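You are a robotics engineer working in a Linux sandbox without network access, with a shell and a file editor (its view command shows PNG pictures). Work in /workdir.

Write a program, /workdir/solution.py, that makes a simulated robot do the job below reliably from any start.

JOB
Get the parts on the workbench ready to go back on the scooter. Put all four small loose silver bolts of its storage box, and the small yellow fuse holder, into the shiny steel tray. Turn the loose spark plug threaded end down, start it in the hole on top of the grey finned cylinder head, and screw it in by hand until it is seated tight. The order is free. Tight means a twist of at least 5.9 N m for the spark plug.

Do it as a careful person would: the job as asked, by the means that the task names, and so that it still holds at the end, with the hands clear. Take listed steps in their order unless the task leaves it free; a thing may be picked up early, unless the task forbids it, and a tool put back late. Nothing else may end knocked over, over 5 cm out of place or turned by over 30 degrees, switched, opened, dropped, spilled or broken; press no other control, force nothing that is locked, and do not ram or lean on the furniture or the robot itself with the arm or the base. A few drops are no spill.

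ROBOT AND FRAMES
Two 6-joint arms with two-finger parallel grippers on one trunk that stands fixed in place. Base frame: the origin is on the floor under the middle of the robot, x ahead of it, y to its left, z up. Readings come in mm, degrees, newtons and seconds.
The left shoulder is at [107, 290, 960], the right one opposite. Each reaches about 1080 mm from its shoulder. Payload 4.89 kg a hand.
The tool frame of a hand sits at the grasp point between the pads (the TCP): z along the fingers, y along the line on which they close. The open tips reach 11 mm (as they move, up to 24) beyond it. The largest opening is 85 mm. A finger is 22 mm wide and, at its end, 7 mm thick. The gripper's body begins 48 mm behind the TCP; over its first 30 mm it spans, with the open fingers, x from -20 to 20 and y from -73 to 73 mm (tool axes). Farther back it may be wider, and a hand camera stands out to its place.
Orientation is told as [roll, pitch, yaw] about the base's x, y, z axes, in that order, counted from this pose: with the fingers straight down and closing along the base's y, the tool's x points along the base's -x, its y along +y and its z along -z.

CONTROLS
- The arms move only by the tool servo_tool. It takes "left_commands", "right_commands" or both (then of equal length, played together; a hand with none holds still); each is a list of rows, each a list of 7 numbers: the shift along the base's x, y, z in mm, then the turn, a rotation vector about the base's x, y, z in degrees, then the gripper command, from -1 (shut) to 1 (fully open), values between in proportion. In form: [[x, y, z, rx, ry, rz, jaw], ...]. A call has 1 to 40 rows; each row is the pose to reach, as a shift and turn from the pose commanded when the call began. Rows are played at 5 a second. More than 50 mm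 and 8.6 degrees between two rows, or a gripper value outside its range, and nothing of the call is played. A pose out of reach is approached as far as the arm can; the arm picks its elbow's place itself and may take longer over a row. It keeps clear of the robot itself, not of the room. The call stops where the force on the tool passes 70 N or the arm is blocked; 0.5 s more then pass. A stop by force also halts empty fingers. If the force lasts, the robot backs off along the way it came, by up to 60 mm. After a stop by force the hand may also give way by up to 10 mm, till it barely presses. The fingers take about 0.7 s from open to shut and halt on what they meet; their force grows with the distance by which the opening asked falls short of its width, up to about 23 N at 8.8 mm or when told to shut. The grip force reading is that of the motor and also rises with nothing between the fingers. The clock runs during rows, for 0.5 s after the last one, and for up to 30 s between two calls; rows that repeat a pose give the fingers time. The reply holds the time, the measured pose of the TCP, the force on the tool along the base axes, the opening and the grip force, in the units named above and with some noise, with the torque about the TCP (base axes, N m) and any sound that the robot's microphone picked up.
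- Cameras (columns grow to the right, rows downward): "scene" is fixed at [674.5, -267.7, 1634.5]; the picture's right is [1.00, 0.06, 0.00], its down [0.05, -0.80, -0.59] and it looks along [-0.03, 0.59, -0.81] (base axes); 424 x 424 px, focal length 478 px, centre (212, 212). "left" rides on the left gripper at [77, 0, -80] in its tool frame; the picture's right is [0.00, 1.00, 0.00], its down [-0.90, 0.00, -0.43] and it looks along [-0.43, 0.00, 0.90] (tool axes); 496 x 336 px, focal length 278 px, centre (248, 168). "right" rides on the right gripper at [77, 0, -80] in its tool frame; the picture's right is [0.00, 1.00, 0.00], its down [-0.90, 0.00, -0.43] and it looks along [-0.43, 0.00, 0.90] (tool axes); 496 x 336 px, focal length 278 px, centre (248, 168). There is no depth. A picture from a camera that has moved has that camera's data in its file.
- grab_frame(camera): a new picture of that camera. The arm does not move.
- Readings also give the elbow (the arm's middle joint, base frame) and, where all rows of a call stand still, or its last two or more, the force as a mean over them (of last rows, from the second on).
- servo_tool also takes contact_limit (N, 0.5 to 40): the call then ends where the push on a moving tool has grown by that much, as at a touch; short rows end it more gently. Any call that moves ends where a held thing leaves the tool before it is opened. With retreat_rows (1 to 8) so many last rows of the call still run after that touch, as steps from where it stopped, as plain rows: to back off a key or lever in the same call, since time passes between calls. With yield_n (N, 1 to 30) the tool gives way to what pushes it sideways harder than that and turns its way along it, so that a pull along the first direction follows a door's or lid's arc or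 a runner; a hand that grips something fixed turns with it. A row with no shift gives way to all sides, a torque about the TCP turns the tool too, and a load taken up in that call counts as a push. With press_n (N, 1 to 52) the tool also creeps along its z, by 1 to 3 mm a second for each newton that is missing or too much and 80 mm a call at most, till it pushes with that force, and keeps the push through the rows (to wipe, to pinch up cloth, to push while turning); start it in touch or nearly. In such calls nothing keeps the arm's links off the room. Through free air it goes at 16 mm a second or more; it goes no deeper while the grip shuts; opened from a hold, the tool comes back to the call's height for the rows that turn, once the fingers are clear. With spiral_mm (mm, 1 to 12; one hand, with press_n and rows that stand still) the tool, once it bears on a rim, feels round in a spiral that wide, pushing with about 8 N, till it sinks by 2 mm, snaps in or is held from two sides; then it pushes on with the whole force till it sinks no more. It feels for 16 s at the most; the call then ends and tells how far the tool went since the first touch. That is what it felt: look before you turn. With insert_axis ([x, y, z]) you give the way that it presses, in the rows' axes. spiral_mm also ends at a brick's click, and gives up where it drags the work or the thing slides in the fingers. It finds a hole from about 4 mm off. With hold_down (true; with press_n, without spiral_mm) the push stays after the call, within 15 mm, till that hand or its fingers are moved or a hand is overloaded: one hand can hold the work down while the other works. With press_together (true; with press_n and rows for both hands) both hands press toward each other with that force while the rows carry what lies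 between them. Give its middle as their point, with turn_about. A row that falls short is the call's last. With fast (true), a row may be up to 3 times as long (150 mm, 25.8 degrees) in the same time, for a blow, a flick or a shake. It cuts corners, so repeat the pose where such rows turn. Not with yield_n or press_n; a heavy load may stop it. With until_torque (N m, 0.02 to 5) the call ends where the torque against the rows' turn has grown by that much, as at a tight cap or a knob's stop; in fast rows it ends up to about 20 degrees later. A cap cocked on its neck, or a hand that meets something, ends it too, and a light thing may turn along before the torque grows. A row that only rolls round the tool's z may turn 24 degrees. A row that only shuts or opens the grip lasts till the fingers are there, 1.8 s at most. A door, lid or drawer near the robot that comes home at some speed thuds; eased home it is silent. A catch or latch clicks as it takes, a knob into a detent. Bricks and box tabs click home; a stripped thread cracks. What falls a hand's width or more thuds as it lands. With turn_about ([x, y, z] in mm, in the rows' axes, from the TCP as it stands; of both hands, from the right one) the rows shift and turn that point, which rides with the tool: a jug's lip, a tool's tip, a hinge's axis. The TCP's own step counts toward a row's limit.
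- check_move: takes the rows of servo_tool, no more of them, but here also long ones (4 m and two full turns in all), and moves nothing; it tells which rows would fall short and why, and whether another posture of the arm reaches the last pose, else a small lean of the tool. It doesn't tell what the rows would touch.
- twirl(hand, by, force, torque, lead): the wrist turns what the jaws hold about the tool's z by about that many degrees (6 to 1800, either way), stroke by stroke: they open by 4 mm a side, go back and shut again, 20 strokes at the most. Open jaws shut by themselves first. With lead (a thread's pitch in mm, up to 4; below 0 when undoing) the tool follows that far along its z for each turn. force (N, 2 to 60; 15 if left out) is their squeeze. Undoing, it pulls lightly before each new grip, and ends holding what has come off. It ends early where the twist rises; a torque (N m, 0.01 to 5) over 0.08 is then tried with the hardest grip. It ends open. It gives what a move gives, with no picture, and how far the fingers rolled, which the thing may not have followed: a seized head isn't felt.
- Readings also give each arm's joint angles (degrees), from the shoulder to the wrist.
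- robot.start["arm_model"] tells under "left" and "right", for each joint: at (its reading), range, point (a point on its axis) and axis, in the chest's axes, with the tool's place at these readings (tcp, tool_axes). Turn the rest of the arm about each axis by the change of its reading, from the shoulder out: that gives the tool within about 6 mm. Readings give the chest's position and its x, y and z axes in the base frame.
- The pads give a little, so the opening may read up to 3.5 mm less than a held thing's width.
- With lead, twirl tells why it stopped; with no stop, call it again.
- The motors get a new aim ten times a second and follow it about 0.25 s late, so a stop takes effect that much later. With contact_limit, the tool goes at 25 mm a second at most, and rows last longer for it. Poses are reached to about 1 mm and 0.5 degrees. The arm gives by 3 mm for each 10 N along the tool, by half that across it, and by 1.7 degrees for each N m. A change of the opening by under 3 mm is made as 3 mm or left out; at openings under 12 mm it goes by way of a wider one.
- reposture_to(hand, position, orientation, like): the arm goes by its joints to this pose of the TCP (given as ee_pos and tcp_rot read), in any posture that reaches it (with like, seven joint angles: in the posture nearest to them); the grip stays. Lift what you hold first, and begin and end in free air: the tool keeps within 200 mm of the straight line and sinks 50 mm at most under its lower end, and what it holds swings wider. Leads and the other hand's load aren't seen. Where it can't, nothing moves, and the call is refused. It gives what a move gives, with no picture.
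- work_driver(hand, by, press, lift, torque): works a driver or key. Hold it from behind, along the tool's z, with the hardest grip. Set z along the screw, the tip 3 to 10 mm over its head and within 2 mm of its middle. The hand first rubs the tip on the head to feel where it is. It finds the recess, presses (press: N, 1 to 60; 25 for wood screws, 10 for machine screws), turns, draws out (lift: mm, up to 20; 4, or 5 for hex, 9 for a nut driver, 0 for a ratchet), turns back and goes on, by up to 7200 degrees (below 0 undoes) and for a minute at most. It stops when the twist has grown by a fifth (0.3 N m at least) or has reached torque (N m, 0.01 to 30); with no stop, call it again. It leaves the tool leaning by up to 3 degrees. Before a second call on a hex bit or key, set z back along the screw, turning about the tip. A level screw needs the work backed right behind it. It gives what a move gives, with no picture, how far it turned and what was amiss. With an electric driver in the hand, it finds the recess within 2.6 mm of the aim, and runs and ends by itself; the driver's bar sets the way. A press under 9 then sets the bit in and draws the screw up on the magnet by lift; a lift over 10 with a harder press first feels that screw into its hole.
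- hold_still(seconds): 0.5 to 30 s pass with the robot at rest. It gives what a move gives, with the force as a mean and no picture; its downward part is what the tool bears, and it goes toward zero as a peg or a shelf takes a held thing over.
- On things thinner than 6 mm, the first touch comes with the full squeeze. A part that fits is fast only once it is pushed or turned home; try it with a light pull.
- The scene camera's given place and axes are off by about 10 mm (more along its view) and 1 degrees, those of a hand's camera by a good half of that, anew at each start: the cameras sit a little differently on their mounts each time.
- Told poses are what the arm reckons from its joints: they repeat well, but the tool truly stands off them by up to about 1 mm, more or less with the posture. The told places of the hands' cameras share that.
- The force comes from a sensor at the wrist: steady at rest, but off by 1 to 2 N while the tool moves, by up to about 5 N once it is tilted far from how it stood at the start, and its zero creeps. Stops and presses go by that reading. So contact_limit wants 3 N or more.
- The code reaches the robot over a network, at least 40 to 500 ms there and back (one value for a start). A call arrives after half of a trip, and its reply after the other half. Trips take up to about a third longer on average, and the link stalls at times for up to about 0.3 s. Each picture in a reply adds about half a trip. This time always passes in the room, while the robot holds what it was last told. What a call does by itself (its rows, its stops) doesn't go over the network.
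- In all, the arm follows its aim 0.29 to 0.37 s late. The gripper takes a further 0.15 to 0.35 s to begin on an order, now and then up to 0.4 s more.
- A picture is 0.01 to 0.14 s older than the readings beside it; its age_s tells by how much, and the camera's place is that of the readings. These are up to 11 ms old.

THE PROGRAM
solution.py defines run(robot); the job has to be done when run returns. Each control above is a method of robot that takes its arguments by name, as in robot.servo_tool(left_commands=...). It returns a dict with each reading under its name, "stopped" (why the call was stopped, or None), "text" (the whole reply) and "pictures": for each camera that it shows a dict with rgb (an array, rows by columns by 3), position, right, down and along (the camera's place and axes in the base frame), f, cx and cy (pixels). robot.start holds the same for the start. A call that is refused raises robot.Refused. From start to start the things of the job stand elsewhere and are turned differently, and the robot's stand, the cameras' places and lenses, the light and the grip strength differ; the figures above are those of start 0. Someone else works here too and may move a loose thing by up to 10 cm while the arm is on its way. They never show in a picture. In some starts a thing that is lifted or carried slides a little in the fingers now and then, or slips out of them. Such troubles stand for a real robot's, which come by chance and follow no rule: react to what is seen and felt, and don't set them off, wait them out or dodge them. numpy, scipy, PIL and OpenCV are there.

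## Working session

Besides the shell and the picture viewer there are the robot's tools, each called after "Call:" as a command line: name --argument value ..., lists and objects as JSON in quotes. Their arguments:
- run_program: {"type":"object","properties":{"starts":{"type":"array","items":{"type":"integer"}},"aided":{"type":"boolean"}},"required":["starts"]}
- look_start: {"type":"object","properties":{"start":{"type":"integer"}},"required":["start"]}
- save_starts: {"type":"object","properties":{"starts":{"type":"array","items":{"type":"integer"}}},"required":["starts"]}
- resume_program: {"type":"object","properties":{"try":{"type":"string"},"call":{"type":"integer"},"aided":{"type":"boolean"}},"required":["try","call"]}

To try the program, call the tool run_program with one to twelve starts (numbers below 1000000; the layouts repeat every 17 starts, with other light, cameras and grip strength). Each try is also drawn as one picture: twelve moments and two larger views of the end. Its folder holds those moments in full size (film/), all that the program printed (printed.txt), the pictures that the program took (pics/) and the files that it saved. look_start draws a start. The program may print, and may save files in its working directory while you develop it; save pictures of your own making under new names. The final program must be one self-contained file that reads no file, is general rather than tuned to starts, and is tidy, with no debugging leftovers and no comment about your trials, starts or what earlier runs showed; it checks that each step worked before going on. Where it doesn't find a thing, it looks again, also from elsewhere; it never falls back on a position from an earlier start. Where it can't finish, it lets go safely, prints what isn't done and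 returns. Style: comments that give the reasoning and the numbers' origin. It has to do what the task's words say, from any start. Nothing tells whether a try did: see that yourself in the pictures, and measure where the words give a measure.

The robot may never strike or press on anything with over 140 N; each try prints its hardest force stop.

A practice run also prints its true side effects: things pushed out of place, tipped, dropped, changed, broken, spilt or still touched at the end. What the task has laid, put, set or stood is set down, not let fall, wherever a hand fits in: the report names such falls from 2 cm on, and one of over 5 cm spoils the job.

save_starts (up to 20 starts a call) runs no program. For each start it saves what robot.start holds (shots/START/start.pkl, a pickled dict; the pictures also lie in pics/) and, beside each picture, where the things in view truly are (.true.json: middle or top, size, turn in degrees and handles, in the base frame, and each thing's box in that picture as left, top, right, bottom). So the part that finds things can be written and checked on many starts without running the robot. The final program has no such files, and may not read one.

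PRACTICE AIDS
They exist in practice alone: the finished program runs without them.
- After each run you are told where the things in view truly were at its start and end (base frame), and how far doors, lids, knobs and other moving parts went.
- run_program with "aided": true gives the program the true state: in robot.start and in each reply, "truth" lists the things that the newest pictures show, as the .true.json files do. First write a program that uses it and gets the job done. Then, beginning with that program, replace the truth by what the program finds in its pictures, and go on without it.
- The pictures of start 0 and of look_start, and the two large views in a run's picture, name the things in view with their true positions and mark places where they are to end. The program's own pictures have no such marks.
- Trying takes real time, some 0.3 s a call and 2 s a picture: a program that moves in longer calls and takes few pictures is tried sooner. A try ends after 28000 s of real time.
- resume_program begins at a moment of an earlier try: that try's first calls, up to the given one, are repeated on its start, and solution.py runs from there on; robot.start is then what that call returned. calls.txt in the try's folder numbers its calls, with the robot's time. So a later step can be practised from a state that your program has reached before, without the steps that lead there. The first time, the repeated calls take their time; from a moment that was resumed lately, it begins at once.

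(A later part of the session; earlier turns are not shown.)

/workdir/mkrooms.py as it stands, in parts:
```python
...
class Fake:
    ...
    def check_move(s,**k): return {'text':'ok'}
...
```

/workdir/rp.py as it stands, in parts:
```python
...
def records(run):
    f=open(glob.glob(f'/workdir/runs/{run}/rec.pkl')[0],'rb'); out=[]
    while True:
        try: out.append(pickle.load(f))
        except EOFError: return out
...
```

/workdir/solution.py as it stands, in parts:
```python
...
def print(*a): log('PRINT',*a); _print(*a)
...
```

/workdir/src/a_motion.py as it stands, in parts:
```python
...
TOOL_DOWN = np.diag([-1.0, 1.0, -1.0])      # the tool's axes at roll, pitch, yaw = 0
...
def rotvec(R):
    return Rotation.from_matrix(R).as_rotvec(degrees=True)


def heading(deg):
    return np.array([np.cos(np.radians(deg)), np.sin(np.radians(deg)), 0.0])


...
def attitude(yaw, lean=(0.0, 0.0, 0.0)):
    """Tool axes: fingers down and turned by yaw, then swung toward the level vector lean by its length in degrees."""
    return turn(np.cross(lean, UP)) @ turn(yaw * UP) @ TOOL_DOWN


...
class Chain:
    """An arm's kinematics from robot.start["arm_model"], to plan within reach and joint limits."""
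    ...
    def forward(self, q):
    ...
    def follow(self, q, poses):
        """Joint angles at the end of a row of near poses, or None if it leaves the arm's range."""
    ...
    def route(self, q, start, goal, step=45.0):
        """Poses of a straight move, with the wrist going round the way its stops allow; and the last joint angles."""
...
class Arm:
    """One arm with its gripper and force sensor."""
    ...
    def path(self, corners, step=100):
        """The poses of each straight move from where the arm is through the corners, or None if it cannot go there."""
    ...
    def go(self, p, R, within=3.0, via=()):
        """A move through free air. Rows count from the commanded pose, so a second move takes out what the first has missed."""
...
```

View /workdir/runs/042_start11/film.png

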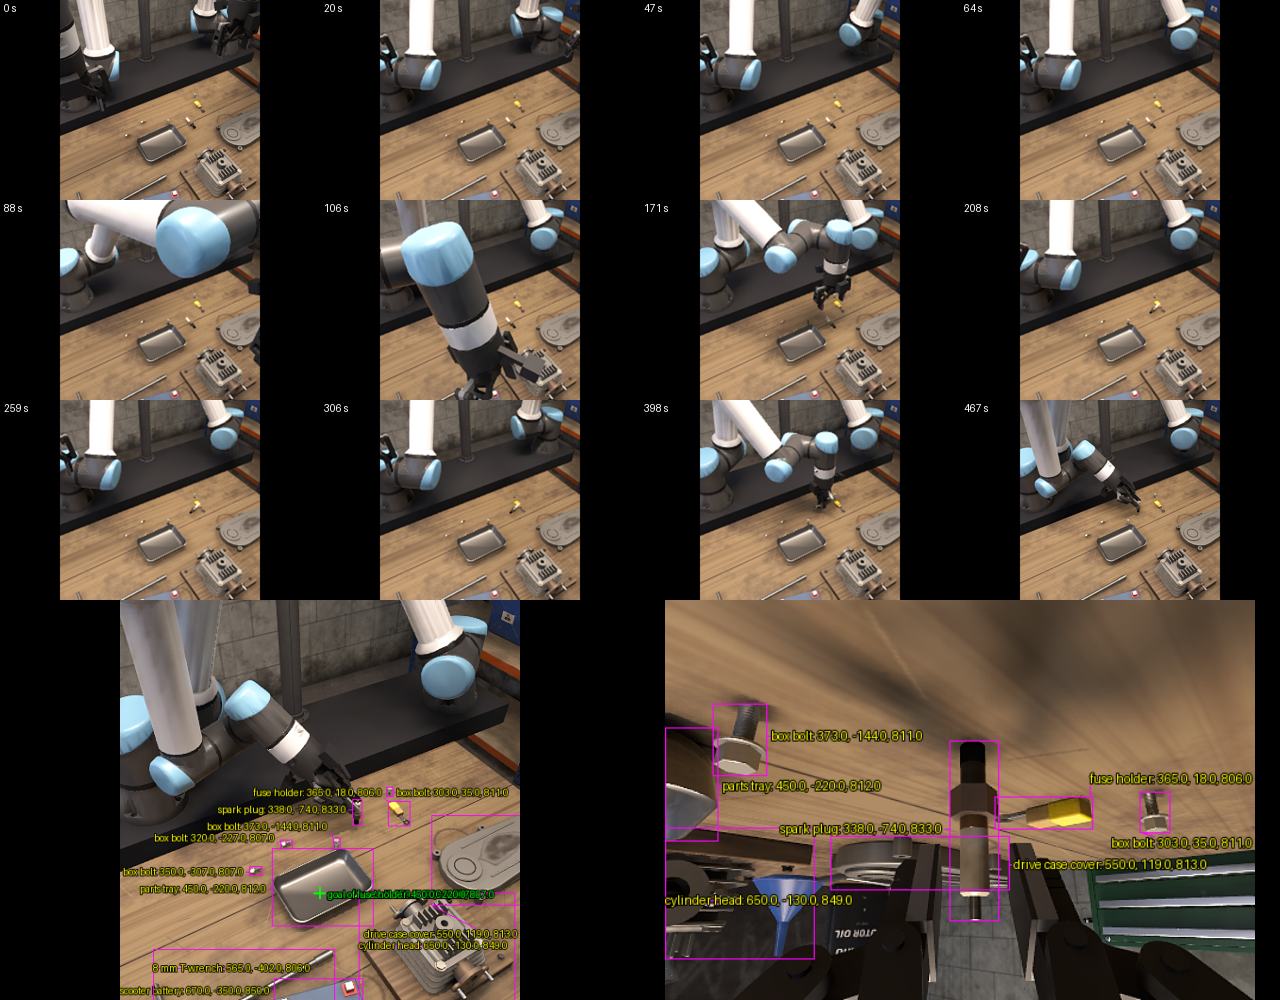

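```bash
cd /workdir && python - <<'E'
from rp import *
from a_motion import *
np.set_printoptions(precision=0,suppress=True,linewidth=220)
rec=records('042_start11'); c=Chain(rec[0][2],'right')
for k in 220,223,224,225,231,233:
    q=np.array(rec[k][2]['right_joint angles'])[c.used]; print(k,q,[p-c.base for p in c.forward(q)[2]])
print(c.base,c.low,c.high); print(rec[221][2]['text'],rec[222][2]['text'],rec[234][2]['text'],rec[225][2]['text'][-300:],sep='\n')
E
cat > exp2.py <<'E'
import sys; sys.path.insert(0,'/workdir'); sys.path.insert(0,'/workdir/src')
from a_motion import *
import pickle,re
def run(robot):
    rng=np.random.default_rng(0); arms=[Arm(robot,s) for s in('left','right')]; out=[]
    for a in arms: a.go(np.array([350,np.copysign(480,a.chain.base[1]),1150.]),TOOL_DOWN)
    while len(out)<500:
        a=arms[len(out)%2]; sg=np.sign(a.chain.base[1])
        p=np.array([rng.uniform(200,520),sg*rng.uniform(-150,600),rng.uniform(820,1120)]); R=attitude(rng.uniform(-180,180),rng.choice([0,20,45,45,66])*heading(rng.uniform(-180,180)))
        poses,q=a.chain.route(a.q,(a.p,a.R),(p,R),45)
        if q is None or len(poses)>40: continue
        rows,last,qs,qk=[],np.zeros(3),[],a.q
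        for pk,Rk in poses:
            short=rotvec(Rk@a.R.T); last=min(short,short*(1-360/max(np.linalg.norm(short),1e-9)),key=lambda v:np.linalg.norm(v-last))
            rows.append([*map(float,pk-a.p),*map(float,last),0]); qk=a.chain.follow(qk,[(pk,Rk)]); qs.append(qk)
        try: out.append((a.side,qs,robot.check_move(**{a.side+'_commands':rows})['text']))
        except robot.Refused as e: out.append((a.side,qs,'refused '+str(e)))
    pickle.dump(({k:v for k,v in robot.start.items() if k!='pictures'},out),open('/workdir/selfc.pkl','wb'))
    print(sum('short' in o[2] for o in out))
E
cp exp2.py solution.py
```

```text
220 [  6.  14. 152. 168.  45.  92.] [array([0., 0., 0.]), array([-14., 137.,   0.]), array([ 98.,  17., 413.]), array([193.,  27.,  33.]), array([180., 154.,  33.]), array([274., 235., -35.])]
223 [ 45.  20. 152. 213. 111.  22.] [array([0., 0., 0.]), array([-97.,  98.,   0.]), array([ 98., 107., 400.]), array([138., 147.,  12.]), array([ 48., 237.,  12.]), array([170., 309.,   7.])]
224 [ 24.  20. 160. 222.  74. -17.] [array([0., 0., 0.]), array([-55., 126.,   0.]), array([127.,  63., 401.]), array([131.,  65.,   9.]), array([ 80., 181.,   9.]), array([196., 262.,   7.])]
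225 [ 24.  20. 160. 222.  74. -17.] [array([0., 0., 0.]), array([-55., 126.,   0.]), array([127.,  63., 401.]), array([131.,  65.,   9.]), array([ 80., 181.,   9.]), array([196., 262.,   6.])]
231 [ 24.  24. 160. 227.  74. -17.] [array([0., 0., 0.]), array([-55., 126.,   0.]), array([154.,  75., 389.]), array([131.,  65.,  -2.]), array([ 80., 181.,  -2.]), array([196., 262.,  -4.])]
233 [ 24.  20. 160. 224.  74. -17.] [array([0., 0., 0.]), array([-55., 126.,   0.]), array([133.,  66., 398.]), array([131.,  65.,   6.]), array([ 80., 181.,   6.]), array([196., 262.,   4.])]
[  60. -420.  960.] [-166.  -91.   14.  -62.   20. -171.] [166. 108. 160. 269. 160. 171.]
every row is in reach
every row is in reach
right hand would fall short: row 1, 2, 3, 4, 5, 6, 7, 8, 9, 10, 11, 12, 13 (row 1: the arm would meet the robot's body; short by 21.0 mm and 5.0 degrees; another posture of the arm reaches the last pose)
hand out of reach, approached as far as the arm can: row 1 (row 1: the arm would meet the robot's body; short by 40.0 mm and 0.0 degrees)
right joints allow a turn about the tool's z of: [0.0, -150.0]
chest position: [-0.0, -0.0, 960.0]
chest axes: [[1.0, 0.0, 0.0], [0.0, 1.0, 0.0], [0.0, 0.0, 1.0]]
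```

Call:
run_program --starts '[11]' --aided true

```text
start 11: the program ran to its end; ended at 190 s after 502 calls; force stops 0; side effects: none; picture: runs/043_start11/film.png
truly, at the start (base frame, mm): box bolt middle [350.0, -307.0, 807.0], turned -93.0 degrees; parts tray middle [450.0, -220.0, 812.0], turned -90.0 degrees; box bolt middle [320.0, -227.0, 807.0], turned -96.0 degrees; box bolt middle [303.0, 35.0, 811.0], turned -102.0 degrees; box bolt middle [373.0, -144.0, 811.0], turned -133.0 degrees; fuse holder middle [365.0, 16.0, 806.0], turned -2.0 degrees; cylinder head middle [650.0, -130.0, 849.0], turned -90.0 degrees; spark plug middle [416.0, -70.0, 808.0], turned -90.0 degrees; drive case cover middle [550.0, 119.0, 813.0], turned -90.0 degrees; 8 mm T-wrench middle [565.0, -402.0, 806.0], turned 0.0 degrees; scooter battery middle [670.0, -350.0, 850.0], turned -15.0 degrees; plug spanner middle [740.0, 157.0, 811.0], turned 0.0 degrees
truly, at the end (base frame, mm): box bolt middle [350.0, -307.0, 807.0], turned -93.0 degrees; parts tray middle [450.0, -220.0, 812.0], turned -90.0 degrees; box bolt middle [320.0, -227.0, 807.0], turned -96.0 degrees; box bolt middle [303.0, 35.0, 811.0], turned -102.0 degrees; box bolt middle [373.0, -144.0, 811.0], turned -133.0 degrees; fuse holder middle [365.0, 16.0, 806.0], turned -2.0 degrees; cylinder head middle [650.0, -130.0, 849.0], turned -90.0 degrees; 8 mm T-wrench middle [565.0, -402.0, 806.0], turned 0.0 degrees
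24
```

```bash
cd /workdir && ls && wc -l src/*.py
```

```text
__pycache__
build.py
cal.pkl
cal0.pkl
cal1.pkl
dev.py
devlog.py
devtail.txt
dm.py
ed.py
exp1.py
exp2.py
final.py
lg.sh
log.txt
mkrooms.py
mksight.py
mont.py
pics
rec.pkl
rooms
rp.py
runs
s0.out
s1.out
selfc.pkl
shots
show.py
sight0.pkl
sight1.pkl
sm.sh
solution.py
src
src_036
start0
t_b.py
t_bolt.py
t_c.py
t_cal.py
t_f.py
t_h.py
t_mos.py
t_r.py
t_s.py
t_t.py
t_u.py
t_v.py
t_w.py
t_x.py
t_y.py
v
  220 src/a_motion.py
  167 src/b_views.py
  220 src/c_find.py
  133 src/d_room.py
  274 src/e_work.py
  108 src/f_parts.py
  251 src/g_plug.py
  185 src/h_spanner.py
   30 src/i_job.py
 1588 total
```

```bash
cd /workdir && cat src/head.txt src/a_motion.py src/b_views.py
```

```text
"""Puts four bolts and a fuse holder into the steel tray, and screws the spark plug into the cylinder head.

The hand cameras look over the bench, which gives their own errors, a height map and the things' places. Each thing is
then found again from close by, taken, and put where it belongs; the fingers' width and the wrist's force check each step.
Lengths are in mm, angles in degrees, and places in the base frame unless a comment says otherwise.
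"""
from collections import namedtuple
from functools import cached_property, partial
from itertools import islice, product

import cv2
import numpy as np
from scipy import ndimage, optimize
from scipy.spatial.transform import Rotation
import numpy as np
import cv2
from scipy import ndimage, optimize
from scipy.spatial.transform import Rotation

UP = np.array([0.0, 0.0, 1.0])
TOOL_DOWN = np.diag([-1.0, 1.0, -1.0])      # the tool's axes at roll, pitch, yaw = 0


class Trouble(Exception):
    """A step did not work; the message says what was seen or felt."""


class Lost(Trouble):
    """What the fingers carried has slipped out."""


def unit(v):
    return np.asarray(v, float) / np.linalg.norm(v)


def turn(rotvec):
    """Rotation matrix of a rotation vector in degrees."""
    return cv2.Rodrigues(np.radians(np.asarray(rotvec, float)))[0]


def rotvec(R):
    return Rotation.from_matrix(R).as_rotvec(degrees=True)


def heading(deg):
    return np.array([np.cos(np.radians(deg)), np.sin(np.radians(deg)), 0.0])


def bearing(v):
    return float(np.degrees(np.arctan2(v[1], v[0])))


def wrap(deg, period=360.0):
    return (deg + period / 2) % period - period / 2


def at(xy, z):
    return np.array([xy[0], xy[1], z], float)


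def attitude(yaw, lean=(0.0, 0.0, 0.0)):
    """Tool axes: fingers down and turned by yaw, then swung toward the level vector lean by its length in degrees."""
    return turn(np.cross(lean, UP)) @ turn(yaw * UP) @ TOOL_DOWN


def yaw_and_lean(R):
    """The inverse of attitude."""
    level = at(R[:, 2], 0)
    lean = level / max(np.linalg.norm(level), 1e-9) * np.degrees(np.arccos(np.clip(-R[2, 2], -1, 1)))
    return bearing(-(turn(np.cross(lean, UP)).T @ R)[:, 0]), lean


class Chain:
    """An arm's kinematics from robot.start["arm_model"], to plan within reach and joint limits."""

    def __init__(self, start, side):
        model = start["arm_model"][side]
        chest, axes = np.array(start["chest position"]), np.array(start["chest axes"]).T
        self.used = [i for i, (low, high) in enumerate(model["range"]) if high > low]
        self.q0 = np.array(model["at"])[self.used]
        self.points = np.array(model["point"])[self.used] @ axes.T + chest
        self.axes = np.array([unit(a) for a in np.array(model["axis"])[self.used] @ axes.T])
        self.tcp, self.tool = axes @ model["tcp"] + chest, axes @ np.array(model["tool_axes"]).T
        self.base = self.points[0]
        # Stay 4 degrees off all stops, and well off the stretched elbow and the flat wrist, where the arm loses a direction.
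        self.low, self.high = (np.array(model["range"])[self.used] + [4, -4]).T
        self.low[2] = 14
        self.low[4], self.high[4] = 20, 160

    def forward(self, q):
        R, t, points, axes = np.eye(3), np.zeros(3), [], []
        for point, axis, change in zip(self.points, self.axes, q - self.q0):
            points.append(R @ point + t)
            axes.append(R @ axis)
            R = R @ turn(axis * change)
            t = points[-1] - R @ point
        return R @ self.tcp + t, R @ self.tool, np.array(points), np.array(axes)

    def follow(self, q, poses):
        """Joint angles at the end of a row of near poses, or None if it leaves the arm's range."""
        low, high = np.minimum(self.low, q - 1), np.maximum(self.high, q + 1)   # an arm that stands at a limit may leave it
        for p, R in poses:
            for _ in range(12):
                tcp, tool, points, axes = self.forward(q)
                miss = np.r_[p - tcp, 200 * cv2.Rodrigues(R @ tool.T)[0].ravel()]    # 200 mm weighs a radian
                if np.abs(miss).max() < 0.5:
                    break
                J = np.vstack([np.cross(axes, tcp - points).T, 200 * axes.T])
                q = q + np.clip(np.degrees(np.linalg.solve(J.T @ J + 25 * np.eye(6), J.T @ miss)), -20, 20)
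            else:
                return None
            if (q < low).any() or (q > high).any():
                return None
        return q

    def route(self, q, start, goal, step=45.0):
        """Poses of a straight move, with the wrist going round the way its stops allow; and the last joint angles."""
        (p0, R0), (p1, R1) = start, goal
        (yaw0, lean0), (yaw1, lean1) = yaw_and_lean(R0), yaw_and_lean(R1)
        short = wrap(yaw1 - yaw0)
        for spin in (short, short - np.copysign(360, short)):
            swing = np.linalg.norm(lean1 - lean0)
            # Rows may be 50 mm and 8.6 degrees apart.
            n = int(np.ceil(max(np.linalg.norm(p1 - p0) / step, (abs(spin) + swing) / 8, 1)))
            poses = [(p0 + (p1 - p0) * s, attitude(yaw0 + spin * s, lean0 + (lean1 - lean0) * s))
                     for s in np.arange(1, n + 1) / n]
            end = self.follow(q, poses)
            if end is not None:
                return poses, end
        return None, None

    def ceiling(self, q, p, R):
        """How high the tool can rise straight up from a pose that it has at the joint angles q."""
        for rise in range(20, 440, 20):
            q = self.follow(q, [(p + rise * UP, R)])
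            if q is None:
                break
        return p[2] + max(rise - 30, 0)


class Arm:
    """One arm with its gripper and force sensor."""

    def __init__(self, robot, side):
        self.robot, self.side = robot, side
        self.chain = Chain(robot.start, side)
        self.opening = 85.0
        self.load = None                # points of what the fingers carry, in tool axes
        self.read(robot.start)

    def read(self, reply):
        get = lambda name: reply[f"{self.side}_{name}"]
        self.p = np.array(get("ee_pos"), float)
        self.R = Rotation.from_euler("xyz", get("tcp_rot"), degrees=True).as_matrix() @ TOOL_DOWN
        self.q = np.array(get("joint angles"), float)[self.chain.used]
        self.force, self.moment = np.array(get("ft_force"), float), np.array(get("moment"), float)
        self.width = float(get("grip_width"))
        if self.load is not None and self.width < 3:
            self.load = None
            raise Lost(f"it slipped out of the {self.side} hand at {np.round(self.p)}")

    def rest(self, seconds=0.5):
        self.read(self.robot.hold_still(seconds=seconds))

    def play(self, rows, **options):
        """Plays rows of shift and turn with the opening last asked for; tells why they were stopped, if so."""
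        rows = [[float(v) for v in row] + [self.opening / 42.5 - 1] for row in rows]
        reply = self.robot.servo_tool(**{f"{self.side}_commands": rows}, **options)
        self.read(reply)
        if reply["stopped"] and self.load is not None:
            self.rest()                 # fingers that have lost their load need a moment to shut
        return reply["stopped"]

    def grip(self, opening):
        self.opening = float(opening)
        self.play([np.zeros(6)])
        return self.width

    def path(self, corners, step=100):
        """The poses of each straight move from where the arm is through the corners, or None if it cannot go there."""
        q, here, legs = self.q, (self.p, self.R), []
        for corner in corners:
            poses, q = self.chain.route(q, here, corner, step)
            if q is None:
                return None
            here, legs = corner, legs + [poses]
        return legs

    def reaches(self, *poses):
        return self.path(poses) is not None

    def hindered(self, *poses):
        """Whether the robot's own body or the other arm is in the way to poses that the arm reaches."""
        way = [pose for leg in self.path(poses, step=45) for pose in leg]
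        rows, last = [], np.zeros(3)
        for p, R in way[::-(len(way) // 40 + 1)][::-1]:
            # Past half a turn, the rotation vector has to grow on instead of flipping over.
            short = rotvec(R @ self.R.T)
            last = min(short, short * (1 - 360 / max(np.linalg.norm(short), 1e-9)), key=lambda v: np.linalg.norm(v - last))
            rows.append([*map(float, p - self.p), *map(float, last), 0])
        return "fall short" in self.robot.check_move(**{f"{self.side}_commands": rows})["text"]

    def move(self, p, R, step=45.0, via=(), **options):
        """A move in straight lines; tells why it was stopped, if so."""
        legs = self.path([*via, (p, R)], step)
        if legs is None:
            raise Trouble(f"the {self.side} arm does not reach {np.round(p)}")
        poses = [pose for leg in legs for pose in leg]
        while poses:
            # A call takes 40 rows, and its rotation vectors are unique only below half a turn.
            turns = [rotvec(Rk @ self.R.T) for _, Rk in poses[:40]]
            n = next((k for k, t in enumerate(turns) if np.linalg.norm(t) > 165), len(turns))
            stopped = self.play([np.r_[pk - self.p, t] for (pk, _), t in zip(poses[:n], turns)], **options)
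            if stopped:
                return stopped
            poses = poses[n:]
        return None

    def go(self, p, R, within=3.0, via=()):
        """A move through free air. Rows count from the commanded pose, so a second move takes out what the first has missed."""
        for corners in via, (), ():
            stopped = self.move(p, R, via=corners)
            if stopped:
                raise Trouble(f"the {self.side} arm was stopped at {np.round(self.p)}: {stopped}")
            # A degree of the tool's turn moves the finger tips and what they hold by about a millimetre.
            miss = max(np.linalg.norm(p - self.p), np.linalg.norm(rotvec(R @ self.R.T)))
            if miss < within:
                return
        if miss > 3:
            raise Trouble(f"the {self.side} arm fell short of {np.round(p)}")

    def feel(self, p, R, step=2.0, limit=4):
        """Moves till the push has grown by limit newtons; tells whether it has. Rows of 2 mm overshoot a touch by about 6 N."""
        return self.move(p, R, step, contact_limit=limit) is not None
from a_motion import *
from functools import cached_property


class Patch:
    """A level rectangle of the world, drawn from above: its rows run along the base's y, its columns along x."""

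    def __init__(self, middle, half, scale, yaw=0.0):
        self.middle, self.scale = np.asarray(middle, float), scale
        self.half = np.round(np.broadcast_to(half, 2) / scale).astype(int)
        self.size = tuple(int(n) for n in 2 * self.half + 1)
        self.axes = np.array([heading(yaw), heading(yaw + 90)]) * scale

    def point(self, pixel):
        return self.middle + (np.asarray(pixel, float) - self.half) @ self.axes

    def points(self):
        return self.point(np.dstack(np.meshgrid(*map(np.arange, self.size))))

    def pixel(self, point):
        return (np.asarray(point, float) - self.middle) @ self.axes.T / self.scale ** 2 + self.half


def blur(image, sigma):
    return cv2.GaussianBlur(np.asarray(image, np.float32), (0, 0), sigma)


class Camera:
    """What the views of one hand camera share: its mount's error (shift in mm, turn in degrees) and the wood's colour."""

    def __init__(self):
        self.mount, self.wood = np.zeros(6), np.zeros(3, np.float32)

    def learn_wood(self, views):
        """The bench top is the commonest colour among the brighter half of the pixels."""
        tones = np.concatenate([v.raw[v.clear][::7] for v in views])
        tones = tones[tones[:, 0] > np.median(tones[:, 0])]
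        counts, edges = np.histogram(tones[:, 1], np.arange(0.1, 1.2, 0.01))
        commonest = edges[ndimage.gaussian_filter1d(counts * 1.0, 2).argmax()]
        self.wood[1:] = np.median(tones[np.abs(tones[:, 1] - commonest) < 0.04, 1:], axis=0)


class View:
    """One picture of a hand camera."""

    def __init__(self, picture, camera, opening):
        self.camera = camera
        self.told = np.array(picture["position"], float), np.array([picture[k] for k in ("right", "down", "along")], float).T
        self.K = np.array([[picture["f"], 0, picture["cx"] - 0.5], [0, picture["f"], picture["cy"] - 0.5], [0, 0, 1]])
        # Light, warmth (red over blue) and green as logarithms: shade then changes only the first.
        r, g, b = np.moveaxis(np.log(blur(picture["rgb"], 0.7) + 3), -1, 0)
        self.raw = np.dstack([(r + g + b) / 3, r - b, g - (r + b) / 2])
        # The own fingers hide the picture's foot: all but a gap as wide as the opening, less a margin for the mount's error.
        rows, columns = np.indices(r.shape)
        rows, columns = (rows - self.K[1, 2]) / self.K[0, 0], np.abs(columns - self.K[0, 2]) / self.K[0, 0]
        self.clear = (rows < np.interp(opening, [30, 85], [0.08, 0.2])) | (columns < opening / 280 - 0.04)

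    @cached_property
    def tones(self):
        """Light, warmth and green above those of the bare wood; the exposure differs from picture to picture."""
        tones = self.raw - self.camera.wood
        wood = self.clear & (np.abs(tones[..., 1]) < 0.06)
        tones[..., 0] -= np.percentile(tones[wood if wood.mean() > 0.03 else self.clear][::5, 0], 65)
        return tones

    def pose(self):
        position, axes = self.told
        return position + axes @ self.camera.mount[:3], axes @ turn(self.camera.mount[3:])

    def project(self, points):
        position, axes = self.pose()
        seen = (np.asarray(points, float) - position) @ axes @ self.K.T
        return seen[..., :2] / np.maximum(seen[..., 2:], 1e-6)

    def rays(self, pixels):
        pixels = np.asarray(pixels, float)
        return np.concatenate([pixels, np.ones_like(pixels[..., :1])], -1) @ np.linalg.inv(self.K).T @ self.pose()[1].T

    def lift(self, pixels, z):
        """Where the pixels' rays meet the level z."""
        position, rays = self.pose()[0], self.rays(pixels)
        return position + rays * ((z - position[2]) / rays[..., 2])[..., None]

    def draw(self, patch, image, farthest=600.0):
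        """The picture as if all in it lay on the patch, and where that holds anything."""
        position, axes = self.pose()
        plane = axes.T @ np.column_stack([*patch.axes, patch.point((0, 0)) - position])
        warp = lambda im, how: cv2.warpPerspective(im, self.K @ plane, patch.size, flags=how | cv2.WARP_INVERSE_MAP)
        depth = np.add.outer(plane[2, 1] * np.arange(patch.size[1]), plane[2, 0] * np.arange(patch.size[0])) + plane[2, 2]
        shown = (warp(self.clear.astype(np.uint8), cv2.INTER_NEAREST) > 0) & (depth > 20) & (depth < farthest)
        return warp(image, cv2.INTER_LINEAR), ndimage.binary_erosion(shown)


def wooden(tones):
    """Where the tones are those of the bench top, its stains and the shadows on it included."""
    return (tones[..., 0] > -0.9) & (tones[..., 1] > -0.13) & (tones[..., 1] < 0.25)


def grain(view, patch):
    """The fine pattern of the bench top without the shadows, and where it is bare wood."""
    tones, shown = view.draw(patch, view.tones, farthest=560)
    wood = shown & wooden(blur(tones, 1.5) * [1, 0.8, 1])
    weight = wood.astype(np.float32)
    mean = lambda sigma: blur(tones[..., 0] * weight, sigma) / (blur(weight, sigma) + 1e-3)
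    return (mean(0.6) - mean(5)) * weight, wood


def rough_level(views, levels):
    """The level at which the wood's pattern in the views agrees best."""
    def agreement(z):
        patch = Patch([650, 0, z], (400, 600), 3)
        patterns = np.array([grain(view, patch)[0] for view in views])
        return (patterns.sum(axis=0) ** 2).sum() / max((patterns ** 2).sum(), 1e-9)
    return max(levels, key=agreement)


def calibrate(views, bench):
    """Finds the cameras' mount errors and the bench's height: with both right, all views put the wood's marks at one place.

    Returns that height and the marks on which the views then agree.
    """
    mounts = [camera.mount for camera in dict.fromkeys(v.camera for v in views)]
    middle = np.mean([v.lift(v.K[:2, 2], bench) for v in views], axis=0)
    side = 17                                                   # half width of a matched square, in pixels of 1.2 mm
    for reach in (16, 4):
        patch = Patch(at(middle, bench), 520, 1.2)
        grains = [grain(v, patch) for v in views]
        inner = [ndimage.minimum_filter(wood, 2 * side + 1, mode="constant") for _, wood in grains]
        matches = []
        for i, (pattern, _) in enumerate(grains):
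            corners = cv2.goodFeaturesToTrack(pattern, 70, 0.01, 22, mask=inner[i].astype(np.uint8), blockSize=15)
            for j in range(len(views)):
                found = []
                for x, y in corners[:, 0].astype(int) if corners is not None and j != i else ():
                    wide = side + reach
                    around = grains[j][0][max(y - wide, 0):y + wide + 1, max(x - wide, 0):x + wide + 1]
                    if not inner[j][y, x] or around.shape != (2 * wide + 1,) * 2:
                        continue
                    fit = cv2.matchTemplate(around, pattern[y - side:y + side + 1, x - side:x + side + 1], cv2.TM_CCOEFF_NORMED)
                    v, u = np.unravel_index(fit.argmax(), fit.shape)
                    if fit[v, u] < 0.6 or min(u, v) < 1 or max(u, v) >= 2 * reach:
                        continue
                    # The peak's curvature gives its exact place and tells how sure that is: less so along the grain.
                    f = fit[v - 1:v + 2, u - 1:u + 2]
                    mixed = (f[0, 2] + f[2, 0] - f[0, 0] - f[2, 2]) / 4
                    bend = np.array([[2 * f[1, 1] - f[1, 0] - f[1, 2], mixed], [mixed, 2 * f[1, 1] - f[0, 1] - f[2, 1]]], float)
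                    if np.linalg.eigvalsh(bend)[0] > 0.002:
                        shift = np.array([u, v]) - reach + np.linalg.solve(bend, [f[1, 2] - f[1, 0], f[2, 1] - f[0, 1]]) / 2
                        found.append(((x, y), (x, y) + shift, np.linalg.cholesky(bend / (1.05 - f[1, 1]))))
                if found:
                    a, b, sure = map(np.array, zip(*found))
                    matches.append((views[i], views[i].project(patch.point(a)), views[j], views[j].project(patch.point(b)), sure))

        def misses(x):
            for k, mount in enumerate(mounts):
                mount[:] = x[6 * k:6 * k + 6]
            gaps = [np.einsum("ni,nij->nj", (va.lift(a, x[-1]) - vb.lift(b, x[-1]))[:, :2], sure).ravel()
                    for va, a, vb, b, sure in matches]
            # The mounts are told to be off by about 6 mm and 0.6 degrees.
            return np.concatenate(gaps + [0.1 * x[:-1] / np.tile([6, 6, 6, 0.6, 0.6, 0.6], len(mounts))])

        x = np.r_[np.concatenate(mounts), bench]
        for scale in (2.0, 0.3) if reach > 4 else (0.2,):
            x = optimize.least_squares(misses, x, loss="cauchy", f_scale=scale, x_scale="jac", max_nfev=15).x
        bench, gaps = x[-1], np.abs(misses(x))
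    marks = np.vstack([va.lift(a, bench) for va, a, *_ in matches])
    return bench, marks[gaps[:2 * len(marks)].reshape(-1, 2).max(axis=1) < 0.3]
```

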